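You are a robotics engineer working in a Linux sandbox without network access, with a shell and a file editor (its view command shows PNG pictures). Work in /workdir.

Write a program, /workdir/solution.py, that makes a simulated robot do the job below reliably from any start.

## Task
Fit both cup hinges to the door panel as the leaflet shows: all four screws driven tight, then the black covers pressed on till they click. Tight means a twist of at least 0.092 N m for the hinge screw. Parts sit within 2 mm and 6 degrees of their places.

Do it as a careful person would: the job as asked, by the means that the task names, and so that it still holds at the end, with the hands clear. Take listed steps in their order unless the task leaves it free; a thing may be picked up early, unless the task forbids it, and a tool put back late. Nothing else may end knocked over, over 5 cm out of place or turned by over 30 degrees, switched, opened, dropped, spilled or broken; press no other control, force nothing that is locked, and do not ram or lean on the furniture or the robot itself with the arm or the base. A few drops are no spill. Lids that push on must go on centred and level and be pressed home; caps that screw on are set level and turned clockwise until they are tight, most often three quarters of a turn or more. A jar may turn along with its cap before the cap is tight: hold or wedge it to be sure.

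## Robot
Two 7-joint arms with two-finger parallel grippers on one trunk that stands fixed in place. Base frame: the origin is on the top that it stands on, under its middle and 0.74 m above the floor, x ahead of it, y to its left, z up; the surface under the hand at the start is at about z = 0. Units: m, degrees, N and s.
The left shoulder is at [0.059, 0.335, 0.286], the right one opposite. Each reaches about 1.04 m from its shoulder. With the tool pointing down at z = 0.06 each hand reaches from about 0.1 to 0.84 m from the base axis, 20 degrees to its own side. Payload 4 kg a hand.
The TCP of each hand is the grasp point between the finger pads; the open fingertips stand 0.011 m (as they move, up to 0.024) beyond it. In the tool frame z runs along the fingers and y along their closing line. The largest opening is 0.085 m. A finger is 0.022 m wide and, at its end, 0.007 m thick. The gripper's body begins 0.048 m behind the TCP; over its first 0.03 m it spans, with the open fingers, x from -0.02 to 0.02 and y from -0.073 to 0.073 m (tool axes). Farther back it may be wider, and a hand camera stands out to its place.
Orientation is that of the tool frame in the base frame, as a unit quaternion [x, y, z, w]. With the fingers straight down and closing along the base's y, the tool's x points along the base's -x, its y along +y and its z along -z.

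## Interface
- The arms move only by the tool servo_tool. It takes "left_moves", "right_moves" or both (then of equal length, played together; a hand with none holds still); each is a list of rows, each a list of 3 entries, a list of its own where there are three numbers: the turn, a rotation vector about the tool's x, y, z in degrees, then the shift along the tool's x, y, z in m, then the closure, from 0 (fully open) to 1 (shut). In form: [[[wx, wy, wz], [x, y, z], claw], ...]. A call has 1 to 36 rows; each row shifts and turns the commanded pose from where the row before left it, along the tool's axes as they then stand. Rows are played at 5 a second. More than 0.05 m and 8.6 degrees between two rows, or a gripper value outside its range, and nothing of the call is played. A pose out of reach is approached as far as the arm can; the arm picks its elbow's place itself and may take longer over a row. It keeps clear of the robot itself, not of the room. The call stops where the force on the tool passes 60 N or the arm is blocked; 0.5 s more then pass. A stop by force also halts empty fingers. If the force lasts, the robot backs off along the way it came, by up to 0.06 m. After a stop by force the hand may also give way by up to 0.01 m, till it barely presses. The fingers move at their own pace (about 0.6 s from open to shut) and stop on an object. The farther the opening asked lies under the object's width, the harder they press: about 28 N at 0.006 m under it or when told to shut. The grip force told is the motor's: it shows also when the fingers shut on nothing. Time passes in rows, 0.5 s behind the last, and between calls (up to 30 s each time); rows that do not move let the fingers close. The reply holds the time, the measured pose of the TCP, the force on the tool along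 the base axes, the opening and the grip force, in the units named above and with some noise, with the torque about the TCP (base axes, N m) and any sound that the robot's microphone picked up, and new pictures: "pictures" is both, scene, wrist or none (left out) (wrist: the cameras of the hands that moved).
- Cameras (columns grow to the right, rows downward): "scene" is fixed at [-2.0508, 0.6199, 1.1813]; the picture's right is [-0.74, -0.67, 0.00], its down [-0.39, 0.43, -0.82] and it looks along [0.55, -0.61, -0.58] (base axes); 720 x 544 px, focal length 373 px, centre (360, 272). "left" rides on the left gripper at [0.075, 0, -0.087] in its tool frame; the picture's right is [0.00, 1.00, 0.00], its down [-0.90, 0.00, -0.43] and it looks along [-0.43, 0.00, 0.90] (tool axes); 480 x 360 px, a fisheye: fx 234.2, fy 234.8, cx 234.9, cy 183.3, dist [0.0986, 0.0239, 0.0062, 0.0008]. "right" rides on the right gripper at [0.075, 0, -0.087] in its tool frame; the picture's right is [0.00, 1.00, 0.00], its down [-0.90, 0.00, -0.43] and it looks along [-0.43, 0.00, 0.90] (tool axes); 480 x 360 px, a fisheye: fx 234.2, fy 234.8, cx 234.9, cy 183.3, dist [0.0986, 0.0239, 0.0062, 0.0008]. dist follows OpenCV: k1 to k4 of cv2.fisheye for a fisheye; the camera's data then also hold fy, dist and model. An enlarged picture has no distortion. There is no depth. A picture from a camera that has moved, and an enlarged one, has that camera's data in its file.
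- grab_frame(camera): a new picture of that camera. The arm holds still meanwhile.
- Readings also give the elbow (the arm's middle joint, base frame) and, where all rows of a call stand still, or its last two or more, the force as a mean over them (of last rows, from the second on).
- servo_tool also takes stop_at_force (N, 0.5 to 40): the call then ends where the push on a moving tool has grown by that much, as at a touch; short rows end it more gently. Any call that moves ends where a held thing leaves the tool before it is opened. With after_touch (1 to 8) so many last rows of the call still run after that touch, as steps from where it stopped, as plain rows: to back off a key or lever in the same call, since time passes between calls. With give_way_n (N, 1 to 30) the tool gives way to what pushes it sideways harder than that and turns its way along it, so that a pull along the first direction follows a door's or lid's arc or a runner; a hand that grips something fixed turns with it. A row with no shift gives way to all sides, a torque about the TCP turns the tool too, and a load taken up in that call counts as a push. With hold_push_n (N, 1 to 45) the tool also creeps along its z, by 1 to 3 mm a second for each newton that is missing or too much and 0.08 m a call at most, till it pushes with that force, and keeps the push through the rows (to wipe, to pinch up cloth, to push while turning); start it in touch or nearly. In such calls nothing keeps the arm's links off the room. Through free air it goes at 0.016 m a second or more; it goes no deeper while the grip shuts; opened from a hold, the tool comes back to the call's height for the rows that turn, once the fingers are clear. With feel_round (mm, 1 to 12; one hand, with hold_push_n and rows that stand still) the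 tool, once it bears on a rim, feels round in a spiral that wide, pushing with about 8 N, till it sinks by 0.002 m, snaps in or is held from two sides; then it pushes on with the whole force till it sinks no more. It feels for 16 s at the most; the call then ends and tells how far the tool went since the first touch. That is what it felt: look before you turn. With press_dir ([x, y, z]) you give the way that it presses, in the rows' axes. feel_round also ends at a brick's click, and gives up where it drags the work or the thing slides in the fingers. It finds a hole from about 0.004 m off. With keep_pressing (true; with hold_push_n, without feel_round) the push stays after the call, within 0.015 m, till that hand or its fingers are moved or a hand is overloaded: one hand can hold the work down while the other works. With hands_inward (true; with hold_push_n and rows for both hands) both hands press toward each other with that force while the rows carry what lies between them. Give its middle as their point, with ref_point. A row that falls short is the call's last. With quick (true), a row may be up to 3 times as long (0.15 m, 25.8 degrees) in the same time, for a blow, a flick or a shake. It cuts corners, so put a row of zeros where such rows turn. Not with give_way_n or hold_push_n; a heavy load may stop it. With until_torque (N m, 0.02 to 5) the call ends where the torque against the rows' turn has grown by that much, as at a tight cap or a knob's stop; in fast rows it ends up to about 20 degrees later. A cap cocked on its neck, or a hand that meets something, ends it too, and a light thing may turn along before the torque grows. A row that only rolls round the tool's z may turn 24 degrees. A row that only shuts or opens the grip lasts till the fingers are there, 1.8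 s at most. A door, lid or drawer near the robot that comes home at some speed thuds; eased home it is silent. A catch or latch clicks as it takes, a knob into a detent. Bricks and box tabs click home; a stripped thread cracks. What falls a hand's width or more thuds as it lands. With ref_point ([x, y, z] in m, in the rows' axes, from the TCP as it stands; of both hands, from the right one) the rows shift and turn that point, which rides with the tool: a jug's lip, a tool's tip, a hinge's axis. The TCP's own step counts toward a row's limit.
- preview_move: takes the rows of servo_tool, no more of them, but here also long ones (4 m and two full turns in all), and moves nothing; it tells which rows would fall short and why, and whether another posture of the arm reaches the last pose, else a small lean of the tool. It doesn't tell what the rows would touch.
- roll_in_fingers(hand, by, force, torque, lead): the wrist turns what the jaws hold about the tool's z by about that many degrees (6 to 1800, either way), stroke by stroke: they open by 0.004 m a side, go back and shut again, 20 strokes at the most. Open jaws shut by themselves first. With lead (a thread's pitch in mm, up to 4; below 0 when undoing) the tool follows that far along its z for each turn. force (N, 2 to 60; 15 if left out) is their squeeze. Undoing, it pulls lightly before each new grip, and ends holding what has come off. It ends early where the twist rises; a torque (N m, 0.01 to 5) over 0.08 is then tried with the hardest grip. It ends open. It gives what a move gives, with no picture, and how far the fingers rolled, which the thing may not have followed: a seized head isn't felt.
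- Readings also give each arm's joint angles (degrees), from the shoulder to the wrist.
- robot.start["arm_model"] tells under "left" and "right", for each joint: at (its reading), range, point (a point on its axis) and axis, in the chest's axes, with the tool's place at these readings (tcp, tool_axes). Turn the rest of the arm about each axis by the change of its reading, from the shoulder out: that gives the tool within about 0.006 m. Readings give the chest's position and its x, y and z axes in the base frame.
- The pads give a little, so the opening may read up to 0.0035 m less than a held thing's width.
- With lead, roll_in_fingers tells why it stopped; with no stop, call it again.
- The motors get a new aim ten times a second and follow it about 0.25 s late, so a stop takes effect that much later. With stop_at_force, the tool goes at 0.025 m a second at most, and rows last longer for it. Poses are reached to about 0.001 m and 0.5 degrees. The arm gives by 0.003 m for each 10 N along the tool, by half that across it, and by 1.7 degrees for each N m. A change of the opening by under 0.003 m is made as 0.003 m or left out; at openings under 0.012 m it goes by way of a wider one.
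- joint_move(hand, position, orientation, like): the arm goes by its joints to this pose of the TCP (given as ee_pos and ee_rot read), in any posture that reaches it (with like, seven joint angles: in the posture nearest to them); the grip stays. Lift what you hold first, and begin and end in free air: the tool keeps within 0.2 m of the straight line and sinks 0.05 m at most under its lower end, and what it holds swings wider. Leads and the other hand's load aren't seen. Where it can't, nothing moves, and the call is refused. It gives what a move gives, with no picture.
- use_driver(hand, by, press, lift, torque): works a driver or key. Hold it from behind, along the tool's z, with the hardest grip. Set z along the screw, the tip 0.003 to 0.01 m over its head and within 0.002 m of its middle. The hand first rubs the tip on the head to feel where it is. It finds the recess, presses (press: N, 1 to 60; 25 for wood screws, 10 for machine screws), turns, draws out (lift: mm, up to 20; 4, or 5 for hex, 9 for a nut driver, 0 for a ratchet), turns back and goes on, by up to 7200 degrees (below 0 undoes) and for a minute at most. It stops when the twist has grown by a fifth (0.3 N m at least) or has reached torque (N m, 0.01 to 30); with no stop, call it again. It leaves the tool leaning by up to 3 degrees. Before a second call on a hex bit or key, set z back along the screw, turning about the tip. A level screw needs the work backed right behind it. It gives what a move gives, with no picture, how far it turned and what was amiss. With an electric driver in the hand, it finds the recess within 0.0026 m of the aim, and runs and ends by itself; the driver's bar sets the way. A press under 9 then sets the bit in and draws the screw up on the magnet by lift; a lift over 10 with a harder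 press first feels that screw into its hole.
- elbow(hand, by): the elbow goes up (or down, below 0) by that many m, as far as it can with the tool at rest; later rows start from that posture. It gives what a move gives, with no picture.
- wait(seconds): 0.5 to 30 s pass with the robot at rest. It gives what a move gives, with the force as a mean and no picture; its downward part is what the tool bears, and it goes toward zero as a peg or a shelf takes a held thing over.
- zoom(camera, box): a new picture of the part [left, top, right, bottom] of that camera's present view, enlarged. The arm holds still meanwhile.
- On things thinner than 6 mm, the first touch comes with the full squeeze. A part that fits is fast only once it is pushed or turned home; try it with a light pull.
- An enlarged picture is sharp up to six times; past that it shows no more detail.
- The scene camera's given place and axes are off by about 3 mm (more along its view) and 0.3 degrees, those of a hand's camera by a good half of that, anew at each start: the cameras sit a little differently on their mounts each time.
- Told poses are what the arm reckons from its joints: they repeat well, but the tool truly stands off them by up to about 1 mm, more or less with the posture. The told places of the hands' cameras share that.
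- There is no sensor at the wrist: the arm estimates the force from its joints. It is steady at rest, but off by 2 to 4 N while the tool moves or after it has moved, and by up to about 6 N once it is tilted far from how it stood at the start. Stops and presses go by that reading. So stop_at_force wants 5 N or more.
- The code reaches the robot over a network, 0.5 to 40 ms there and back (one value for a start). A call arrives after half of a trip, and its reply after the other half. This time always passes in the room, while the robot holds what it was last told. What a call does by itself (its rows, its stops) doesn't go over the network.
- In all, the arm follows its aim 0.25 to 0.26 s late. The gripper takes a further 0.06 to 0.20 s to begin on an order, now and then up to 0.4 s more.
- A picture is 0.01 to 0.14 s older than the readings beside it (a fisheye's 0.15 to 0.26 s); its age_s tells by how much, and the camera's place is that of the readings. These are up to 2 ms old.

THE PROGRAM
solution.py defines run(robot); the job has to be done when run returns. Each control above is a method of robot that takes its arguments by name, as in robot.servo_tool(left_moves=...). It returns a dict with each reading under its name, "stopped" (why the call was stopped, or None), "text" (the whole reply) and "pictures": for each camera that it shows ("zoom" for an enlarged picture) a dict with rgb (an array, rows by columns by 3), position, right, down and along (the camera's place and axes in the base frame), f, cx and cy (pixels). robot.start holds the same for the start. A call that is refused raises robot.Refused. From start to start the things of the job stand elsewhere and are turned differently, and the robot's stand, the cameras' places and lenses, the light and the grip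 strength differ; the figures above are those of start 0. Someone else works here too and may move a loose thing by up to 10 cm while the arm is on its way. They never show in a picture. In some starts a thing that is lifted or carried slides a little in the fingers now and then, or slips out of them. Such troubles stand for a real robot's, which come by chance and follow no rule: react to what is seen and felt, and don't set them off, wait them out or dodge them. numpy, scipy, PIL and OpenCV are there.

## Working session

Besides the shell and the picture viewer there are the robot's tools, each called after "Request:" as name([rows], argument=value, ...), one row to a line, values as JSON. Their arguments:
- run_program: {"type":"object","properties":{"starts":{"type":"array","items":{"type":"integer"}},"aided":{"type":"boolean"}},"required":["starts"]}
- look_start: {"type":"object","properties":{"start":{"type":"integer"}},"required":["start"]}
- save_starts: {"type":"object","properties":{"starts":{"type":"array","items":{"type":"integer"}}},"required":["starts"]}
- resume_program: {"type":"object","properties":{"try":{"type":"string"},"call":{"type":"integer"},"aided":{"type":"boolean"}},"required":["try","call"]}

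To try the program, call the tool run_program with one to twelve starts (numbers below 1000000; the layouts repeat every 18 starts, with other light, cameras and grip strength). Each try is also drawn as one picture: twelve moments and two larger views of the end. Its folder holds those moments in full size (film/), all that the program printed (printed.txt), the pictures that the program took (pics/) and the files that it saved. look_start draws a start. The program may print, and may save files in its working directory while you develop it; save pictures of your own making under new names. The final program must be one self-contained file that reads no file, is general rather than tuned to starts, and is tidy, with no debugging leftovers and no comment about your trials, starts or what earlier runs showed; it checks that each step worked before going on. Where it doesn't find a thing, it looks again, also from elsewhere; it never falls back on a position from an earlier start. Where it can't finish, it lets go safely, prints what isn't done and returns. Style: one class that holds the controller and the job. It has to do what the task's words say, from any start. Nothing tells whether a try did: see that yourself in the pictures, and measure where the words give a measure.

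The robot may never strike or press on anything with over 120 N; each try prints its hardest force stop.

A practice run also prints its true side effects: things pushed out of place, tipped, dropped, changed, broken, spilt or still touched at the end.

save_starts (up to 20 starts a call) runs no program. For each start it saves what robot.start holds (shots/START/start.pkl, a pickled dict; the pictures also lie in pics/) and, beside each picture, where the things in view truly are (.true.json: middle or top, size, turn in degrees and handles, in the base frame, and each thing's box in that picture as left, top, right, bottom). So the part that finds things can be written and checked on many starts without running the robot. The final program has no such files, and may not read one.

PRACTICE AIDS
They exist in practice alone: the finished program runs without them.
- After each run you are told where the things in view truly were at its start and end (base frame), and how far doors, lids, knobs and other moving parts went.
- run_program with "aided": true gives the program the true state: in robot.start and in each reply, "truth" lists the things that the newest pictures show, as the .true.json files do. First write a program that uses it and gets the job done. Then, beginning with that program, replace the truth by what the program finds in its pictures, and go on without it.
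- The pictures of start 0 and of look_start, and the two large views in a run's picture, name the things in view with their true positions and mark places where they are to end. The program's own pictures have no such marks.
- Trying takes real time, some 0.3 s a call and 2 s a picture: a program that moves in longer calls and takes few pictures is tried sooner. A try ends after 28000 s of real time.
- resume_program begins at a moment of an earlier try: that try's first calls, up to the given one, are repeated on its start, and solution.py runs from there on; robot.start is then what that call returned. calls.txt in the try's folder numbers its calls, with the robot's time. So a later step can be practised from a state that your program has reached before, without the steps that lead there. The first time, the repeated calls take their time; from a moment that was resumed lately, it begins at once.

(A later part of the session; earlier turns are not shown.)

```bash
cd /workdir && cat src/d_match.py src/e_room.py
```

```text
# ---------------------------------------------------------------- matching models to pictures

def edge_field(rgb, blur):
    """Per pixel, the doubled direction of the colour gradient as a vector that is about 1 long
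    on the crest of any clear edge, whatever its contrast."""
    soft = cv2.GaussianBlur(np.log(rgb.astype(np.float32) + 25), (0, 0), blur)
    across, along = cv2.Sobel(soft, -1, 1, 0), cv2.Sobel(soft, -1, 0, 1)
    field = np.dstack([(across ** 2 - along ** 2).sum(2), (2 * across * along).sum(2)])
    strength = np.sqrt(np.hypot(field[..., 0], field[..., 1]))
    reach = 2 * int(np.ceil(1.5 * blur)) + 1
    crest = cv2.dilate(strength, np.ones((reach, reach), np.uint8))
    floor = 1.5 * np.median(strength) + 0.12 / blur
    return field / (crest ** 2 + np.float32(floor ** 2))[..., None]


def edges_of(view, blur):
    if blur not in view.fields:
        view.fields[blur] = edge_field(view.rgb, blur)
    return view.fields[blur]


def hidden(points, eye, bodies):
    """Which points lie behind one of the convex bodies, seen from the eye."""
    behind = np.zeros(len(points), bool)
    for faces in bodies:
        outside = points @ faces[:, :3].T + faces[:, 3] + 0.05 * MM
        slope = (eye - points) @ faces[:, :3].T
        crossing = -outside / np.where(np.abs(slope) < 1e-9, 1e-9, slope)
        enter, leave = np.where(slope < 0, crossing, 0).max(1), np.where(slope >= 0, crossing, 1).min(1)
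        behind |= np.minimum(leave, 1) > np.maximum(enter, 0)
    return behind


def outline(model, frame, view, others=()):
    """The model's edge points that a view can show; others are (model, frame) in the way."""
    eye = apply(inverse(frame), view.frame[:3, 3])
    first, second = [((eye - model.points) * normal).sum(1) > 0 for normal in model.normals]
    index = np.flatnonzero((first != second) | (first & model.sharp))
    index = index[~hidden(model.points[index], eye, model.bodies)]
    for other, place in others:
        into = inverse(place) @ frame
        index = index[~hidden(apply(into, model.points[index]), apply(into, eye), other.bodies)]
    return model.points[index], model.steps[index], model.weights[index]


def doubled(steps, weights):
    """What edge_field holds on edges that run along the steps, times their length and weight."""
    x, y = steps[..., 0], steps[..., 1]
    return np.stack([y * y - x * x, -2 * x * y], -1) * (weights / (np.hypot(x, y) + 1e-9))[..., None]


def sample(image, pixels):
    pixels = pixels.astype(np.float32)
    return cv2.remap(image, pixels[..., 0], pixels[..., 1], cv2.INTER_LINEAR)


def in_picture(view, pixels, margin=2):
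    return ((pixels > margin) & (pixels < np.array(view.rgb.shape[1::-1]) - 1 - margin)).all(-1)


def agreement(model, frame, views, blur, others=(), share=0.7):
    """A function that tells, from 0 to 1, how well the model fits the views near this frame.
    It counts against the fit if less than the given share of the model is in the pictures."""
    seen, total, whole = [], 0.0, 0.0
    for view in views:
        points, steps, weights = outline(model, frame, view, others)
        pixels = project(view, apply(frame, points))
        wanted = doubled(project(view, apply(frame, points + steps)) - pixels, weights)
        shown, lengths = in_picture(view, pixels), np.linalg.norm(wanted, axis=1)
        total, whole = total + lengths[shown].sum(), whole + lengths.sum()
        if shown.any():
            seen.append((view, points[shown], wanted[shown]))

    def score(at):
        return sum((sample(edges_of(view, blur), project(view, apply(at, points))[None])[0] * wanted).sum()
                   for view, points, wanted in seen) / max(total, share * whole, 1e-9)
    return score


def refine(model, frame, views, freedom='xyZ', axes=np.eye(4), others=(), blurs=(3, 1.5), share=0.7):
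    """Slides and turns the model till it fits best. Small letters of freedom shift it along the
    given axes, capitals turn it about them. Gives the frame and the agreement."""
    radius = np.linalg.norm(model.points - model.middle, axis=1).max()
    pixel = np.linalg.norm(apply(frame, model.middle) - views[0].frame[:3, 3]) / views[0].focus[0]
    twists = np.eye(6)[['xyzXYZ'.index(letter) for letter in freedom]].reshape(-1, 2, 3)
    twists = twists @ axes[:3, :3].T * [[pixel], [1.5 * pixel / radius]]

    def moved(amounts):
        shift, turn = np.tensordot(amounts, twists, 1)
        step = np.eye(4)
        step[:3, :3] = cv2.Rodrigues(turn)[0]
        step[:3, 3] = shift + pivot - step[:3, :3] @ pivot
        return step @ frame

    for blur in blurs:
        score, pivot = agreement(model, frame, views, blur, others, share), apply(frame, model.middle)
        simplex = np.vstack([np.zeros(len(twists)), np.eye(len(twists)) * blur])
        best = optimize.minimize(lambda amounts: -score(moved(amounts)), simplex[0], method='Nelder-Mead',
                                 options=dict(initial_simplex=simplex, xatol=0.1 * blur, fatol=1e-3))
        frame = moved(best.x)
    return frame, -best.fun


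def flatten(view, plane, reach, step):
    """The view as a square map of the plane round its origin, and where it has no picture."""
    count = int(reach / step)
    x, y = np.meshgrid(*[np.arange(-count, count + 1) * step] * 2)
    pixels = project(view, apply(plane, np.dstack([x, y, 0 * x])))
    shrink = np.linalg.norm(pixels[count, count + 1] - pixels[count, count])
    rgb = cv2.GaussianBlur(view.rgb, (0, 0), 0.4 * shrink) if shrink > 1.5 else view.rgb
    return sample(rgb, pixels), ~in_picture(view, pixels)


def scan(model, frames, view, plane, reach, step, count=3, others=()):
    """Slides the model, in each of the frames, over the plane by up to reach.
    Gives the best few frames."""
    into = inverse(plane)
    eye = apply(into, view.frame[:3, 3])

    def cast(points):
        return (eye + (points - eye) * (eye[2] / (eye[2] - points[:, 2:])))[:, :2] / step

    stencils = []
    for frame in frames:
        points, steps, weights = outline(model, frame, view, others)
        spots = cast(apply(into @ frame, points))
        stencils.append((spots, doubled(cast(apply(into @ frame, points + steps)) - spots, weights)))
    size = int(max(np.abs(spots).max(initial=0) for spots, _ in stencils)) + 2
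    rgb, blank = flatten(view, plane, reach + size * step, step)
    field = edge_field(rgb, 1.2)
    field[ndimage.binary_dilation(blank, iterations=4)] = 0
    scores = []
    for spots, wanted in stencils:
        stencil = np.zeros((2 * size + 1, 2 * size + 1, 2), np.float32)
        column, row = (np.rint(spots).astype(int) + size).T
        np.add.at(stencil, (row, column), wanted / (np.linalg.norm(wanted, axis=1).sum() + 1e-9))
        scores.append(cv2.matchTemplate(field, stencil, cv2.TM_CCORR))
    scores = np.array(scores)
    crests = np.argwhere(scores == ndimage.maximum_filter(scores, (5, 9, 9), mode=('wrap', 'nearest', 'nearest')))
    crests = crests[np.argsort(-scores[tuple(crests.T)])[:count]]
    half = scores.shape[1] // 2
    return [shifted(frames[k], plane[:3, :2] @ [column - half, row - half] * step) for k, row, column in crests]


def best_fit(fits):
    return max(fits, key=lambda fit: fit[1], default=(None, 0.0))


def match(model, frame, view, reach, turns, others=()):
    """The best frame, and its agreement, of a model that is slid and turned on its support."""
    found = scan(getattr(model, 'coarse', model), [turned(frame, turn) for turn in turns], view,
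                 placed(frame[:3, 3] + UP * model.level), reach, model.grain, 4, others)
    return best_fit(refine(model, guess, [view], others=others) for guess in found)


def joined(parts):
    """One model made of several (model, frame)."""
    def gathered(pick):
        return np.concatenate([pick(model, frame) for model, frame in parts])

    return Item(points=gathered(lambda model, frame: apply(frame, model.points)),
                steps=gathered(lambda model, frame: model.steps @ frame[:3, :3].T),
                normals=[gathered(lambda model, frame: model.normals[k] @ frame[:3, :3].T) for k in (0, 1)],
                sharp=gathered(lambda model, _: model.sharp), weights=gathered(lambda model, _: model.weights),
                bodies=[faces @ inverse(frame) for model, frame in parts for faces in model.bodies],
                middle=apply(parts[0][1], parts[0][0].middle))


def grid(reach, step):
    """Level shifts by up to reach, which is given for x and y."""
    return np.array([(x, y, 0) for x, y in product(*[np.arange(-limit, limit, step) for limit in reach])])


def sweep(model, frames, views, reach):
    """Slides a wire model over the table in all views at once. Gives its best frame and agreement."""
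    shifts, fits = grid(reach, 4 * MM), []
    for frame in frames:
        points, found, total = shifts[:, None] + apply(frame, model.points), 0.0, 0.0
        for view in views:
            pixels = project(view, points)
            steps = project(view, points + model.steps @ frame[:3, :3].T) - pixels
            shown = in_picture(view, pixels)
            found = found + (sample(edges_of(view, 1.5), pixels) * unit(doubled(steps, shown))).sum((1, 2))
            total = total + shown.sum(1)
        scores = found / (total + 0.2 * total.max() + 1)
        fits.append((shifted(frame, shifts[scores.argmax()]), scores.max()))
    return best_fit(fits)


def orange_handle(frame, views, reach):
    """The frame near a given one in which the driver's handle covers most orange, and how much."""
    shifts = grid(reach, 4 * MM)
    inside = np.vstack([at_height(rectangle(38, 38), z) for z in range(95, 220, 20)])
    points, found, total = shifts[:, None] + apply(frame, inside), 0.0, 0.0
    for view in views:
        red, green, blue = view.rgb.astype(np.float32).transpose(2, 0, 1) + 10
        orange = ((red > 1.6 * green) & (red > 2.4 * blue) & (red > 90)).astype(np.float32)
        pixels = project(view, points)
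        found = found + sample(cv2.blur(orange, (5, 5)), pixels).sum(1)
        total = total + in_picture(view, pixels).sum(1)
    scores = found / (total + len(inside))
    return shifted(frame, shifts[scores.argmax()]), scores.max()


def specks(view, centre, reach, step=0.5 * MM):
    """Places of a screw's size that look unlike all that lies round them, as (point, strength)."""
    rgb, blank = flatten(view, placed(centre), reach, step)
    soft = np.log(cv2.GaussianBlur(rgb, (0, 0), 1.0) + np.float32(25))
    odd = np.full(blank.shape, 0.25, np.float32)
    for shift in np.rint(circle(34 * MM / step, corners=24)).astype(int):
        odd = np.minimum(odd, cv2.absdiff(soft, np.roll(soft, shift, (0, 1))) @ np.float32([1 / 3] * 3))
    strength = cv2.GaussianBlur(odd, (0, 0), 3 * MM / step)
    strength[ndimage.maximum_filter(blank, int(32 * MM / step), mode='constant', cval=True)] = 0
    crests = np.argwhere((strength == ndimage.maximum_filter(strength, 21)) & (strength > 0.05))
    return [(centre + np.append(crest[::-1] - len(blank) // 2, 0) * step, strength[tuple(crest)]) for crest in crests]


# ---------------------------------------------------------------- room to move

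def hand_spheres(opening):
    """Spheres (x, y, z, radius) in the tool's frame that fill the fingers, wrist and camera."""
    half, end = opening / MM / 2, pad_end(opening) / MM
    finger = [(x, half + 3.5, end - back, 3.5) for x in (-7.5, 0, 7.5) for back in (3.5, 11, 19, 27)]
    finger += [(0, half + 8, end - 32, 10), (0, half + 18, end - 48, 15), (0, half / 2 + 8, end - 62, 20),
               (0, half / 2 + 40, -72, 16)]
    body = [(0, 0, -100, 39), (0, 0, -130, 42), (0, 0, -165, 45), (0, 0, -200, 45), (0, 0, -235, 45),
            (0, 0, -270, 46), (0, 0, -310, 50), (82, 0, -102, 25), (50, 0, -125, 25)]
    return np.array(finger + [(x, -y, z, radius) for x, y, z, radius in finger] + body) * MM


def load_spheres(model, hold):
    """Points all over a held thing's boxes, as spheres in the tool's frame."""
    points = [point for low, high in model.boxes for point in
              product(*[np.linspace(a, b, int((b - a) / 0.025) + 2) for a, b in zip(low, high)])]
    return np.column_stack([apply(hold, points), np.zeros(len(points))])


def carried(frames, spheres):
    """The spheres of a tool at each of its frames."""
    centres = spheres[:, :3] @ frames[..., :3, :3].swapaxes(-1, -2) + frames[..., None, :3, 3]
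    return np.concatenate([centres, np.broadcast_to(spheres[:, 3:], centres.shape[:-1] + (1,))], -1)


def link_spheres(shoulder, elbow, wrist):
    """Spheres along the upper arm and the forearm."""
    centres = np.stack([a + (b - a) * part for a, b in ((shoulder, elbow), (elbow, wrist))
                        for part in (0.4, 0.6, 0.8, 1.0)], -2)
    return np.concatenate([centres, np.full(centres.shape[:-1] + (1,), 0.048)], -1)


def boxes_of(things):
    return [(shifted(thing.frame, thing.frame[:3, :3] @ (low + high) / 2), (high - low) / 2)
            for thing in things for low, high in thing.model.boxes]


def gaps(spheres, boxes, margin):
    """How far each sphere is from the nearest box; boxes over margin below it don't count."""
    flat = spheres.reshape(-1, 4)
    result, bottom = np.full(len(flat), 1.0), flat[:, 2] - flat[:, 3] - margin
    for frame, half in boxes:
        near = np.flatnonzero(bottom < frame[2, 3] + np.abs(frame[2, :3]) @ half)
        outside = np.abs((flat[near, :3] - frame[:3, 3]) @ frame[:3, :3]) - half
        distance = np.linalg.norm(np.maximum(outside, 0), axis=1) + np.minimum(outside.max(1, initial=-1), 0)
        result[near] = np.minimum(result[near], distance - flat[near, 3])
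    return result.reshape(spheres.shape[:-1])


def screened(point, eye, boxes, margin):
    """Whether one of the boxes, grown by the margin, holds a point or hides it from the eye."""
    bodies = [np.column_stack([np.vstack([np.eye(3), -np.eye(3)]), -np.tile(half + margin, 2)]) @ inverse(frame)
              for frame, half in boxes]
    return hidden(point[None], eye, bodies)[0]


def strain(arm, frames, spheres, boxes):
    """The cost of each row of tool frames for an arm with its elbow up: infinite where one of them
    is out of reach or has no room, and high near the limits of the joints."""
    upper, fore, last = arm.lengths
    wrist = frames[..., :3, 3] - last * frames[..., :3, 2]
    reach, along = np.linalg.norm(wrist - arm.shoulder, axis=-1, keepdims=True), unit(wrist - arm.shoulder)
    foot = np.minimum((upper ** 2 - fore ** 2 + reach ** 2) / (2 * reach), upper)
    elbow = arm.shoulder + along * foot + unit(UP - along * along[..., 2:]) * np.sqrt(upper ** 2 - foot ** 2)
    forearm = np.einsum('...i,...ij', unit(wrist - elbow), frames[..., :3, :3])
    bend, roll, reach = np.degrees(np.arccos(forearm[..., 2])), np.abs(heading(forearm)), reach[..., 0]
    cost = (((reach - 0.5) / 0.22) ** 4 + (np.maximum(roll - 135, 0) / 30) ** 2
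            + (np.maximum(np.abs(bend - 62) - 35, 0) / 18) ** 2)
    cost = np.where((reach > 0.26) & (reach < 0.715) & (bend < 120), cost, np.inf).max(1)
    near = np.isfinite(cost)
    spheres = np.concatenate([carried(frames[near], spheres), link_spheres(arm.shoulder, elbow[near], wrist[near])], 2)
    gap = gaps(spheres, boxes, 0).min((1, 2), initial=1)
    cost[near] += np.where(gap < 0, np.inf, 3 * np.maximum(1 - gap / (8 * MM), 0) ** 2)
    return cost


def path(centre, start, goal, height, bend, count):
    """Tool poses from start to goal: up to the height, across, and down again. With bend they go
    round the centre. The first and the last five are on the upright legs."""
    ends = np.array([start, goal])
    ends[:, 2] = np.maximum(ends[:, 2], height)
    across, offsets = np.linspace(*ends, count + 1), ends[:, :2] - centre[:2]
    if bend:
        radius = np.linspace(*np.linalg.norm(offsets, axis=1), count + 1)
        angle = np.radians(np.linspace(*heading(offsets), count + 1))
        across[:, :2] = centre[:2] + (radius * [np.cos(angle), np.sin(angle)]).T
    return np.vstack([np.linspace(start, ends[0], 6)[:-1], across, np.linspace(ends[1], goal, 6)[1:]])


def route(arm, joints, start, goal, spheres, boxes):
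    """The best way between two tool frames that keeps the arm inside its limits and clear of
    the boxes: its frames, its cost and the joint angles at its end. None if there is no way."""
    start, goal = tool_pose(start), tool_pose(goal)
    turn = wrap(goal[3] - start[3])
    for winding in (turn, turn - np.copysign(360, turn)):
        goal[3] = start[3] + winding
        count = int(max(np.linalg.norm(goal[:3] - start[:3]) / 0.025, np.linalg.norm(goal[3:] - start[3:]) / 7.5)) + 1
        poses = np.array([path(arm.shoulder, start, goal, min(start[2], goal[2]) + rise, bend, count)
                          for rise in (0, 0.025, 0.06, 0.12, 0.2, 0.3) for bend in (True, False)])
        frames = tool_frames(poses)
        angles, places, misses = follow(arm, np.tile(joints, (len(poses), 1)), frames)
        slack = np.degrees(np.minimum(angles - arm.limits[:, 0], arm.limits[:, 1] - angles)).min(2)
        able = (slack >= min(3, slack[0, 0] - 0.5)).all(1) & (misses < 0.01).all(1)
        if not able.any():
            continue
        frames, angles, slack = frames[able], angles[able], slack[able]
        links = link_spheres(arm.shoulder, places[able][..., 3, :], places[able][..., 5, :])
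        gap = gaps(np.concatenate([carried(frames, spheres), links], 2), boxes, 0.025).min(2)
        needed = np.concatenate([[min(gap[0, 0] - MM, 0)] * 5, [(12 if count > 1 else 4) * MM] * (count + 1), [0] * 5])
        cost = (np.linalg.norm(np.diff(frames[..., :3, 3], axis=1), axis=2).sum(1)
                + 0.05 * np.abs(np.diff(angles, axis=1)).sum((1, 2))
                + 0.5 * np.maximum(1 - gap[:, 5:-5].min(1) / 0.025, 0)
                + np.maximum(1 - slack[:, 5:].min(1) / 20, 0) ** 2 + 2 * np.maximum(1 - slack[:, -1] / 25, 0) ** 2
                + (angles[:, -1, 2] / 1.5) ** 4)
        cost[(gap < needed).any(1)] = np.inf
        if np.isfinite(cost.min()):
            return Item(frames=frames[cost.argmin()], cost=cost.min(), joints=angles[cost.argmin(), -1])
    return None


# ---------------------------------------------------------------- ways to hold the parts

def grasp(model, point, yaw, pitch, spot, width, opening, cost, final=True, skew=0):
    """A hold in which a point of the resting part, given from its place on the table, lies at a
    spot of the tool. Only a final one serves to fit the part; the others can set it aside.
    The fingers may come in with a skew, which squeezing turns the part out of."""
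    tool, approach = [inverse(model.rest) @ tool_frames([*point, angle, pitch]) @ placed(-np.array(spot))
                      for angle in (yaw, yaw + skew)]
    return Item(approach=approach, hold=inverse(tool), spot=np.array(spot), width=width * MM,
                opening=opening * MM, cost=cost, final=final)


def low_spot(depth, pitch, width, aside=0):
    """The spot of the pads that lies depth over their lowest point: at their end or corner."""
    inset = depth / (abs(np.sin(np.radians(pitch))) + np.cos(np.radians(pitch)))
    return np.array([-np.sign(pitch) * (11 - inset) if pitch else aside, 0, pad_end(width * MM) / MM - inset]) * MM


PITCHES = (0, 20, -20, 40, -35, 60)
HINGE.grasps = [grasp(HINGE, (POST_X * MM, 0, 0.06), yaw, pitch, (0, 0, 0.01), width, 38, abs(yaw) / 150 + abs(pitch) / 25)
                for yaw, width in ((0, 16.9), (90, 12.7), (-90, 12.7), (180, 16.9)) for pitch in PITCHES]
COVER.grasps = [grasp(COVER, UP * 5 * MM, yaw, pitch, low_spot(3.5 if pitch else 2, pitch, width), width, width + 19,
                      abs(pitch) / 40, width == 66 and not pitch)
                for yaw, width in ((0, 66), (90, 23), (-90, 23), (180, 66)) for pitch in PITCHES]
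HEAD = LYING[:3, 3]
SCREW.grasps = [grasp(SCREW, HEAD, 0, pitch, low_spot(3.9, pitch, 8.9), 8.9, 20, abs(pitch - 62) / 20)
                for pitch in (54, 62, 70)]
SCREW.grasps += [grasp(SCREW, HEAD, yaw, 0, low_spot(3.6, 0, 8.9, aside), 8.9, 18, 0.4, False)
                 for yaw in (0, 180) for aside in (-7, 7)]
SCREW.grasps += [grasp(SCREW, HEAD, yaw, pitch, low_spot(3.6, pitch, 8.9), 8.9, 24 if skew else 18,
                       abs(pitch) / 40 + abs(skew) / 30, False, skew)
                 for yaw in (0, 180) for pitch in PITCHES for skew in (0, -30, 30)]
SCREW.grasps += [grasp(SCREW, (-6 * MM, 0, 3.5 * MM), yaw, pitch, low_spot(3, pitch, 16.5), 16.5, 27,
                       2 + abs(pitch) / 30, False) for yaw in (-90, 90) for pitch in (0, 20, -20)]
DRIVER.grasps = [grasp(DRIVER, UP * 0.205, yaw, 0, (-2 * MM, 0, 0), 42, 72, 0) for yaw in (0, 180)]

HINGE.hover, COVER.hover, SCREW.hover, DRIVER.hover = 0.045, 0.035, 0.03, 0.09
```

```bash
cd /workdir && sed -n 1,400p src/f_job.py
```

```text
# ---------------------------------------------------------------- the robot at its job

class HingeFitter:
    """One hand works at a time while the other is parked. Every step is tried again, after a
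    new look, until its check has passed."""

    def __init__(self, robot):
        self.robot, self.state = robot, robot.start
        self.arms = {hand: arm_model(robot.start, hand) for hand in HANDS}
        self.lens = {hand: as_view(robot.start['pictures'][hand], np.eye(4)) for hand in HANDS}
        self.mount = {hand: inverse(self.tool(hand)) @ told_camera(robot.start['pictures'][hand]) for hand in HANDS}
        self.claw = {hand: 0.0 for hand in HANDS}
        self.hand, self.parked, self.load = HANDS[0], False, None
        self.things, self.missed_at, self.mirages = [], [], []
        self.stand = self.add(STAND, np.eye(4))
        self.wall = self.add(WALL, placed((0.565, 0, 0)))
        self.unseen = self.add(UNSEEN, placed((0, 1.2, 0)))
        self.panel = self.driver = self.block = None
        self.cups = [Item(name=f'the {side} hinge', seat=placed((x * MM, y * MM, CUP_FLOOR)), hinge=None, cover=None)
                     for side, (x, y) in zip(('right', 'left'), CUPS)]
        self.holes = [Item(name=f'the {side} screw of {cup.name}', cup=cup, screw=None, tight=False,
                           seat=cup.seat @ placed((FLANGE_X * MM, y * MM, PANEL_TOP - CUP_FLOOR)))
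                      for cup in self.cups for side, y in zip(('right', 'left'), HOLES_Y)]
        self.setbacks, self.dice = 0, np.random.default_rng(0)

    # ------------------------------------------------------------ readings and what is known

    def call(self, name, **arguments):
        try:
            reply = getattr(self.robot, name)(**arguments)
        except self.robot.Refused as refusal:
            raise Trouble(f'{name} was refused: {refusal}')
        if 'left_ee_pos' in reply:
            self.state = reply
        return reply

    def reading(self, name, hand=None):
        return np.array(self.state[f'{hand or self.hand}_{name}'])

    def tool(self, hand=None):
        frame = placed(self.reading('ee_pos', hand))
        frame[:3, :3] = Rotation.from_quat(self.reading('ee_rot', hand)).as_matrix()
        return frame

    def joints(self, hand=None):
        return np.radians(self.reading('joint angles', hand))

    def add(self, model, frame, score=1.0):
        """Notes a thing. Its seat is its frame on the panel once it is fitted there."""
        self.things.append(Item(model=model, frame=frame, score=score, seat=None, examined=False))
        return self.things[-1]

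    def loose(self, model):
        return [thing for thing in self.things if thing.model is model and thing.seat is None]

    def fitted(self):
        return [thing for thing in self.things if thing.seat is not None]

    def obstacles(self, *spared):
        held = self.load and self.load.thing
        return boxes_of(thing for thing in self.things if thing is not held and thing not in spared)

    def spheres(self, hand):
        """The room that a hand takes as it is now."""
        spheres = hand_spheres(min(self.reading('opening', hand), 0.085))
        if self.load and hand == self.hand:
            return np.vstack([spheres, load_spheres(self.load.thing.model, self.load.hold)])
        return spheres

    def in_view(self):
        """The fingers and what they hold, as (model, frame)."""
        parts = [(fingers(round(self.reading('opening') / MM)), self.tool())]
        return parts + ([(self.load.thing.model, self.tool() @ self.load.hold)] if self.load else [])

    def move_panel(self, frame):
        self.panel.frame = frame
        for thing in self.fitted():
            thing.frame = frame @ thing.seat

    # ------------------------------------------------------------ moving

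    def play(self, frames, **options):
        """Takes the tool through frames. Tells whether a wanted touch ended the move."""
        rows, now = [], self.tool()
        for frame in [*frames, frames[-1], frames[-1]]:
            step, now = inverse(now) @ frame, frame
            rows.append([Rotation.from_matrix(step[:3, :3]).as_rotvec(degrees=True).tolist(),
                         step[:3, 3].tolist(), self.claw[self.hand]])
        for first in range(0, len(rows), 36):
            stopped = self.call('servo_tool', **{f'{self.hand}_moves': rows[first:first + 36]}, **options)['stopped']
            if self.load and self.reading('opening') < self.load.grasp.width - 4 * MM:
                self.lose_load()
            if stopped and not options:
                raise Trouble(f'a move was stopped: {stopped}')
            if stopped:
                return True
        return False

    def slide(self, frame, step=0.02, **options):
        return self.play(between(self.tool(), frame, step), **options)

    def rise(self, height, step=0.015):
        self.slide(shifted(self.tool(), UP * height), step)

    def settle(self, frame, point=np.zeros(3), tolerance=0.3 * MM):
        """Goes to a frame and corrects until a point of the tool is where that frame puts it."""
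        self.slide(frame, 0.012)
        for _ in range(10):
            error = apply(frame, point) - apply(self.tool(), point)
            if np.linalg.norm(error * [1, 1, 0.5]) < tolerance:
                break
            self.slide(shifted(self.tool(), 0.6 * error))

    def lower(self, depth, force=6, step=MM):
        """Goes straight down until it touches or has come that far. Tells whether it touched."""
        touched = self.slide(shifted(self.tool(), -UP * depth), step, stop_at_force=force)
        return touched

    def grip(self, opening):
        self.claw[self.hand] = float(np.clip(1 - opening / 0.085, 0, 1))
        self.play([self.tool()])

    def travel(self, goal):
        """Takes the hand to a frame by a way that is clear."""
        way = route(self.arms[self.hand], self.joints(), self.tool(), goal, self.spheres(self.hand), self.obstacles())
        if way is None:
            raise Trouble('there is no clear way for the arm')
        self.parked = False
        for leg in (way.frames[5:6], way.frames[6:-5], way.frames[-1:]):
            corners = [self.tool(), *leg]
            if max(np.divide(difference(corners[0], corners[-1]), (3 * MM, 2))) > 1:
                self.play([frame for a, b in zip(corners, corners[1:]) for frame in between(a, b, 0.035, 8)])
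        if difference(self.tool(), goal)[0] > 3 * MM:
            self.slide(goal)
        if max(np.divide(difference(self.tool(), goal), (8 * MM, 4))) > 1:
            raise Trouble('the arm fell short of its goal')

    def raise_elbow(self):
        """Undoes the sideways drift of the elbow that long moves leave behind."""
        shoulder_bend, swivel = np.degrees(self.joints()[1:3])
        if 30 < abs(swivel) and (shoulder_bend > 0 or abs(swivel) < 60):
            self.call('elbow', hand=self.hand, by=0.2)

    def park(self):
        """Takes the hand up and aside, and leaves the arm in its plain posture."""
        if self.parked:
            return
        shoulder, bearing = self.arms[self.hand].shoulder * [1, 1, 0], 55 * SIDE[self.hand]
        frame = tool_frames([*shoulder + 0.36 * direction(bearing) + 0.35 * UP, bearing + 180, 0])
        try:
            self.travel(frame)
            self.raise_elbow()
        except Trouble:
            self.rise(0.36 - self.tool()[2, 3], 0.03)
            outward = (self.tool()[:3, 3] - shoulder) * [1, 1, 0]
            self.slide(shifted(self.tool(), 0.3 * unit(outward) - outward), 0.03)
        if difference(self.tool(), frame)[1] > 5 or np.abs(self.joints()[[2, 4]]).max() > 0.6:
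            self.call('joint_move', hand=self.hand, position=frame[:3, 3].tolist(), like=[-bearing, 10, 0, 90, 0, 80, 0],
                      orientation=Rotation.from_matrix(frame[:3, :3]).as_quat().tolist())
        self.parked = True

    def use(self, hand):
        if hand != self.hand:
            self.park()
            self.hand = hand

    def choose(self, options):
        """The cheapest option whose hand can go through all its stops. An option has a hand, a cost
        and stops (frame, spheres, boxes). After setbacks the costs are shaken, to try other ways."""
        best, ways, found = None, {}, 0
        self.raise_elbow()
        for option in options:
            option.cost += (option.hand != self.hand) * 0.4 + self.dice.random() * min(self.setbacks, 4) * 0.5
        options = sorted((option for option in options if option.cost < np.inf), key=lambda option: option.cost)
        for option in options:
            if found >= 4 or len(ways) > 80 or best and option.cost > best.cost - 0.3:
                break
            joints, frame, key = self.joints(option.hand), self.tool(option.hand), option.hand.encode()
            for goal, spheres, boxes in option.stops:
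                key += goal.tobytes()
                if key not in ways:
                    ways[key] = route(self.arms[option.hand], joints, frame, goal, spheres, boxes)
                if ways[key] is None:
                    break
                joints, frame, option.cost = ways[key].joints, goal, option.cost + ways[key].cost
            else:
                found += 1
                best = option if best is None or option.cost < best.cost else best
        return best

    # ------------------------------------------------------------ seeing

    def overview(self):
        """The upper part of the hand camera's picture, where the fingers are not in the way."""
        picture = self.call('grab_frame', camera=self.hand)['pictures'][self.hand]
        view = as_view(picture, self.tool() @ self.mount[self.hand])
        view.rgb = view.rgb[:205]
        return view

    def closeup(self, point, size):
        """An enlarged picture that reaches by size to all sides of a point."""
        local = apply(inverse(self.tool() @ self.mount[self.hand]), point)
        pixels = lens_pixels(self.lens[self.hand], (local[:2] + circle(2 * size, corners=4)) / local[2])
        corners = np.clip([pixels.min(0), pixels.max(0)], 0, self.lens[self.hand].rgb.shape[1::-1])
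        reply = self.call('zoom', camera=self.hand, box=[int(value) for value in corners.flat])
        return as_view(reply['pictures']['zoom'], self.tool() @ self.mount[self.hand])

    def calibrate(self):
        """Finds how far the camera sits off its told place, from where it shows the open pads."""
        tool, model = self.tool(), fingers(round(self.reading('opening') / MM, 1))
        views = [self.closeup(apply(tool, (0.011, side * 0.0455, -0.007)), 0.018) for side in (-1, 1)]
        guesses = [tool @ placed(np.array(shift) * MM) for shift in
                   product(np.linspace(-4, 4, 9), np.linspace(-3, 3, 11), np.linspace(-7, 7, 11))]
        guesses.sort(key=agreement(model, tool, views, 5), reverse=True)
        frame, score = best_fit(refine(model, guess, views, 'xyz', tool, blurs=(4, 2, 1)) for guess in guesses[:4])
        if score > 0.2:
            self.mount[self.hand] = inverse(frame) @ views[0].frame

    def look_at(self, point, distances, slant, yaws):
        """Brings a camera to one of the distances from a point, which it then sees at a slant
        from the fingers' direction. Views from straight above are preferred."""
        ray, options, boxes = np.array([-np.sin(np.radians(slant)), 0, np.cos(np.radians(slant))]), [], self.obstacles()
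        sights = list(product(distances, yaws, (0, 12, -12, 25, -25, 40)))
        screens = boxes_of(thing for thing in self.things if thing.model in (HINGE, DRIVER, BLOCK, RACK, LEAFLET, STAND))
        for hand in (self.hand,) if self.load else HANDS:
            eye, spheres = self.mount[hand][:3, 3], self.spheres(hand)
            frames = np.array([tool_frames([*point, yaw, slant + lean]) @ placed(-eye - distance * ray)
                               for distance, yaw, lean in sights])
            costs = strain(self.arms[hand], frames[:, None], spheres + [0, 0, 0, 5 * MM], boxes)
            options += [Item(hand=hand, stops=[(frame, spheres, boxes)],
                             cost=cost + (lean / 20) ** 2 + 3 * (distance / distances[0] - 1)
                             + 3 * screened(point + UP * 5 * MM, apply(frame, eye), screens, 2 * MM))
                        for frame, cost, (distance, _, lean) in zip(frames, costs, sights) if cost < np.inf]
        option = self.choose(options)
        if option is None:
            raise Trouble('no camera can be brought over the place')
        self.use(option.hand)
        self.travel(option.stops[0][0])

    def look_over(self, point):
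        self.look_at(np.array([*point[:2], 0]), (0.41, 0.46, 0.58), 8, range(0, 360, 90))
        return self.overview()

    def find_panel(self, spots):
        """Looks down on one spot after another until the panel shows. Gives the views."""
        views = []
        for spot in spots:
            views.append(self.look_over(spot))
            centre = np.array([*spot[:2], 0])
            guesses = scan(PANEL, [placed(centre, yaw) for yaw in range(-60, 61, 4)], views[-1],
                           placed(centre + UP * PANEL_TOP), 0.25, 3 * MM, 4)
            frame, score = best_fit(refine(PANEL, guess, views[-1:], blurs=(2, 1)) for guess in guesses)
            if score > 0.42:
                self.panel = self.panel or self.add(PANEL, frame)
                self.move_panel(frame)
                return views
        raise Trouble('the panel was not found')

    def find_furnishings(self, views):
        """Finds what stands round the panel, and frees the room that was unseen until then."""
        centre = self.panel.frame[:3, 3]
        fits = {LEAFLET: sweep(LEAFLET, [placed(centre + (0.17, 0, 0), yaw, 36.2) for yaw in (-4, 0, 4)], views, (0.1, 0.15)),
                RACK: sweep(RACK, [placed(centre + (0.03, -0.43, 0))], views, (0.12, 0.12)),
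                SCREW_BLOCK: sweep(SCREW_BLOCK, [placed(centre - (0.19, 0, 0))], views, (0.07, 0.12)),
                DRIVER: orange_handle(placed(centre + (0.05, 0.22, 0)) @ DRIVER.rest, views, (0.15, 0.15))}
        if min(score for _, score in fits.values()) < 0.12:
            raise Trouble('not all that stands round the panel was found')
        things = {model: self.add(model, frame) for model, (frame, _) in fits.items()}
        self.driver = things[DRIVER]
        self.block = self.add(BLOCK, self.driver.frame @ inverse(DRIVER.rest))
        self.wall.frame = placed((things[LEAFLET].frame[0, 3] + 0.19, 0, 0))
        self.unseen.frame = placed((0, things[RACK].frame[1, 3] - 0.1, 0))

    def tiles(self, point):
        """Four enlarged pictures that cover the table round a point, with their middles."""
        centres = [np.array([*point[:2] + shift, 0]) for shift in rectangle(0.16, 0.16)]
        return [(self.closeup(centre, 0.105), centre) for centre in centres]

    def support(self, point, eye, spared=None):
        """Where a thing rests that the eye sees at a point: on a cover, the panel or the table."""
        for thing in [*self.loose(COVER), self.panel]:
            low, high = thing.model.boxes[0]
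            top = thing.frame[2, 3] + high[2]
            spot = point + (eye - point) * (top - point[2]) / (eye[2] - point[2])
            if thing.model is not spared and (np.abs(apply(inverse(thing.frame), spot)) < high)[:2].all():
                return spot
        return point - (eye - point) * point[2] / (eye[2] - point[2])

    def note(self, model, frame, score, eye, screens, margin):
        """Keeps a sighting of a loose part, unless something known stands there."""
        point, apart = apply(frame, model.middle), (0.012 if model is SCREW else 0.025)
        ground = np.array([*point[:2], frame[2, 3] + model.level])
        if screened(ground, eye, boxes_of(screens), margin) or not -0.07 < point[0] < self.wall.frame[0, 3]:
            return
        if any(kind is model and np.linalg.norm((place - point)[:2]) < apart for kind, place in self.mirages):
            score *= 0.5
        twins = [thing for thing in self.loose(model)
                 if np.linalg.norm((apply(thing.frame, model.middle) - point)[:2]) < apart]
        if not twins:
            self.add(model, frame, score)
        elif score > twins[0].score:
            twins[0].frame, twins[0].score = frame, score

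    def find_parts(self, tiles):
        """Notes the hinges, covers and screws that the tiles show."""
        screens = [thing for thing in self.things if thing.seat is not None
                   or thing.model not in (PANEL, HINGE, COVER, SCREW)]
        for model in (HINGE, COVER):
            for view, centre in tiles:
                eye = view.frame[:3, 3]
                for guess in scan(getattr(model, 'coarse', model), [placed(centre, yaw) for yaw in model.turns], view,
                                  placed(centre + UP * model.level), 0.1, MM, 5):
                    guess[:3, 3] = self.support(guess[:3, 3], eye, COVER)
                    frame, score = refine(model, guess, [view], blurs=(2, 1), share=1)
                    if score > 0.3 and not self.on_rim(frame[:3, 3], 0.01):
                        self.note(model, frame, score, eye, screens, -2 * MM)
            ranked = sorted(self.loose(model), key=lambda thing: -thing.score)
            for thing in ranked[2:]:
                self.things.remove(thing)
            screens += ranked[:2] if model is HINGE else []
        for view, centre in tiles:
            eye = view.frame[:3, 3]
            for point, strength in specks(view, centre + UP * LYING[2, 3], 0.11):
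                foot = self.support(point, eye)
                foot[:2] += (eye - foot)[:2] * LYING[2, 3] / (eye - foot)[2]
                doubtful = self.on_rim(foot, 0.006) or screened(point, eye, boxes_of(self.loose(COVER)), 4 * MM)
                frame = placed(foot) @ placed((0.006, 0, 0)) @ LYING
                self.note(SCREW, frame, strength * (0.6 if doubtful else 1), eye, screens, 3 * MM)

    def on_rim(self, point, margin):
        """Whether a point is at an edge of the panel or at one of its cups."""
        local = apply(inverse(self.panel.frame), point)[:2]
        return (abs((np.abs(local) - PANEL.boxes[0][1][:2]).max()) < margin
                or min(np.linalg.norm(local - cup.seat[:2, 3]) for cup in self.cups) < 0.026 + margin)

    def survey_spots(self):
        y, shake = self.panel.frame[1, 3], self.dice.uniform(-0.02, 0.02, 2) * min(self.setbacks, 2)
        return [np.array(spot) + shake for spot in ((0.42, y + 0.11), (0.12, y + 0.11), (0.12, y - 0.21), (0.42, y - 0.21))]

    def survey(self):
        views, tiles = self.find_panel([(0.36, y) for y in (0.15, 0.5, -0.2, 0.7, -0.5)]), []
        x, y = self.panel.frame[:2, 3]
        views.append(self.look_over((min(x + 0.05, 0.42), y + 0.24)))
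        for spot in self.survey_spots():
            views.append(self.look_over(spot))
            tiles += self.tiles(spot)
        views.append(self.look_over((min(x + 0.03, 0.42), y - 0.4)))
        self.move_panel(refine(PANEL, self.panel.frame, views, blurs=(2, 1), share=0)[0])
        self.find_furnishings(views)
        self.find_parts(tiles)

    def search(self, spots):
        """Looks for loose parts round the spots."""
        self.grip(0.085)
        tiles = []
        for spot in spots:
            self.look_over(spot)
            tiles += self.tiles(spot)
        self.find_parts(tiles)

    def locate(self, thing, reach):
        """Takes a close look at a loose thing, to be sure of it and of its place."""
        model = thing.model
        view = self.closeup(apply(thing.frame, model.middle), model.size)
        frame, score = match(model, thing.frame, view, reach, model.turns, self.in_view())
        if score < model.sure:
            self.things.remove(thing)
            self.mirages.append((model, apply(thing.frame, model.middle)))
            self.missed_at += [thing.frame[:3, 3]] if thing.examined or thing.score > 0.4 * model.sure + 0.04 else []
            raise Trouble(f'a {model.name} is not where it was seen')
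        thing.frame, thing.examined, thing.score = frame, True, 1.0

    def locate_driver(self):
        """Takes a close look at the driver's top from over it."""
        view = self.closeup(apply(self.driver.frame, (0, 0, 0.19)), DRIVER.size)
        frame, score = match(DRIVER, self.driver.frame, view, 0.02, DRIVER.turns, self.in_view())
        _, orange = orange_handle(frame, [view], (2 * MM, 2 * MM))
        if score < DRIVER.sure or orange < 0.15:
            view = self.look_over(self.driver.frame[:3, 3])
            frame, orange = orange_handle(self.driver.frame, [view], (0.13, 0.13))
            self.driver.frame, self.block.frame = frame, frame @ inverse(DRIVER.rest)
            raise Trouble('the driver is not where it was seen')
        self.driver.frame, self.block.frame = frame, frame @ inverse(DRIVER.rest)

    def seat_views(self, cup):
        centre = apply(self.panel.frame @ cup.seat, (FLANGE_X * MM / 2, 0, 0.013))
        return [self.closeup(centre, size) for size in (0.042, 0.09)]

    def locate_panel(self, cup, spared=None):
        """Corrects the panel's place from a close look at one cup. Gives the views."""
        views = self.seat_views(cup)
        parts = [thing for thing in self.fitted() if thing is not spared]
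        model = joined([(PANEL, np.eye(4))] + [(thing.model, thing.seat) for thing in parts])
        model.middle = cup.seat[:3, 3]
        others = self.in_view() + ([(spared.model, spared.frame)] if spared else [])
        frame = self.panel.frame
        for blurs, freedom, shown in (((6, 3), 'xyZ', views[1:]), ((3, 1.5), 'xyZ', views)):
            frame, score = refine(model, frame, shown, freedom, others=others, blurs=blurs, share=0)
```

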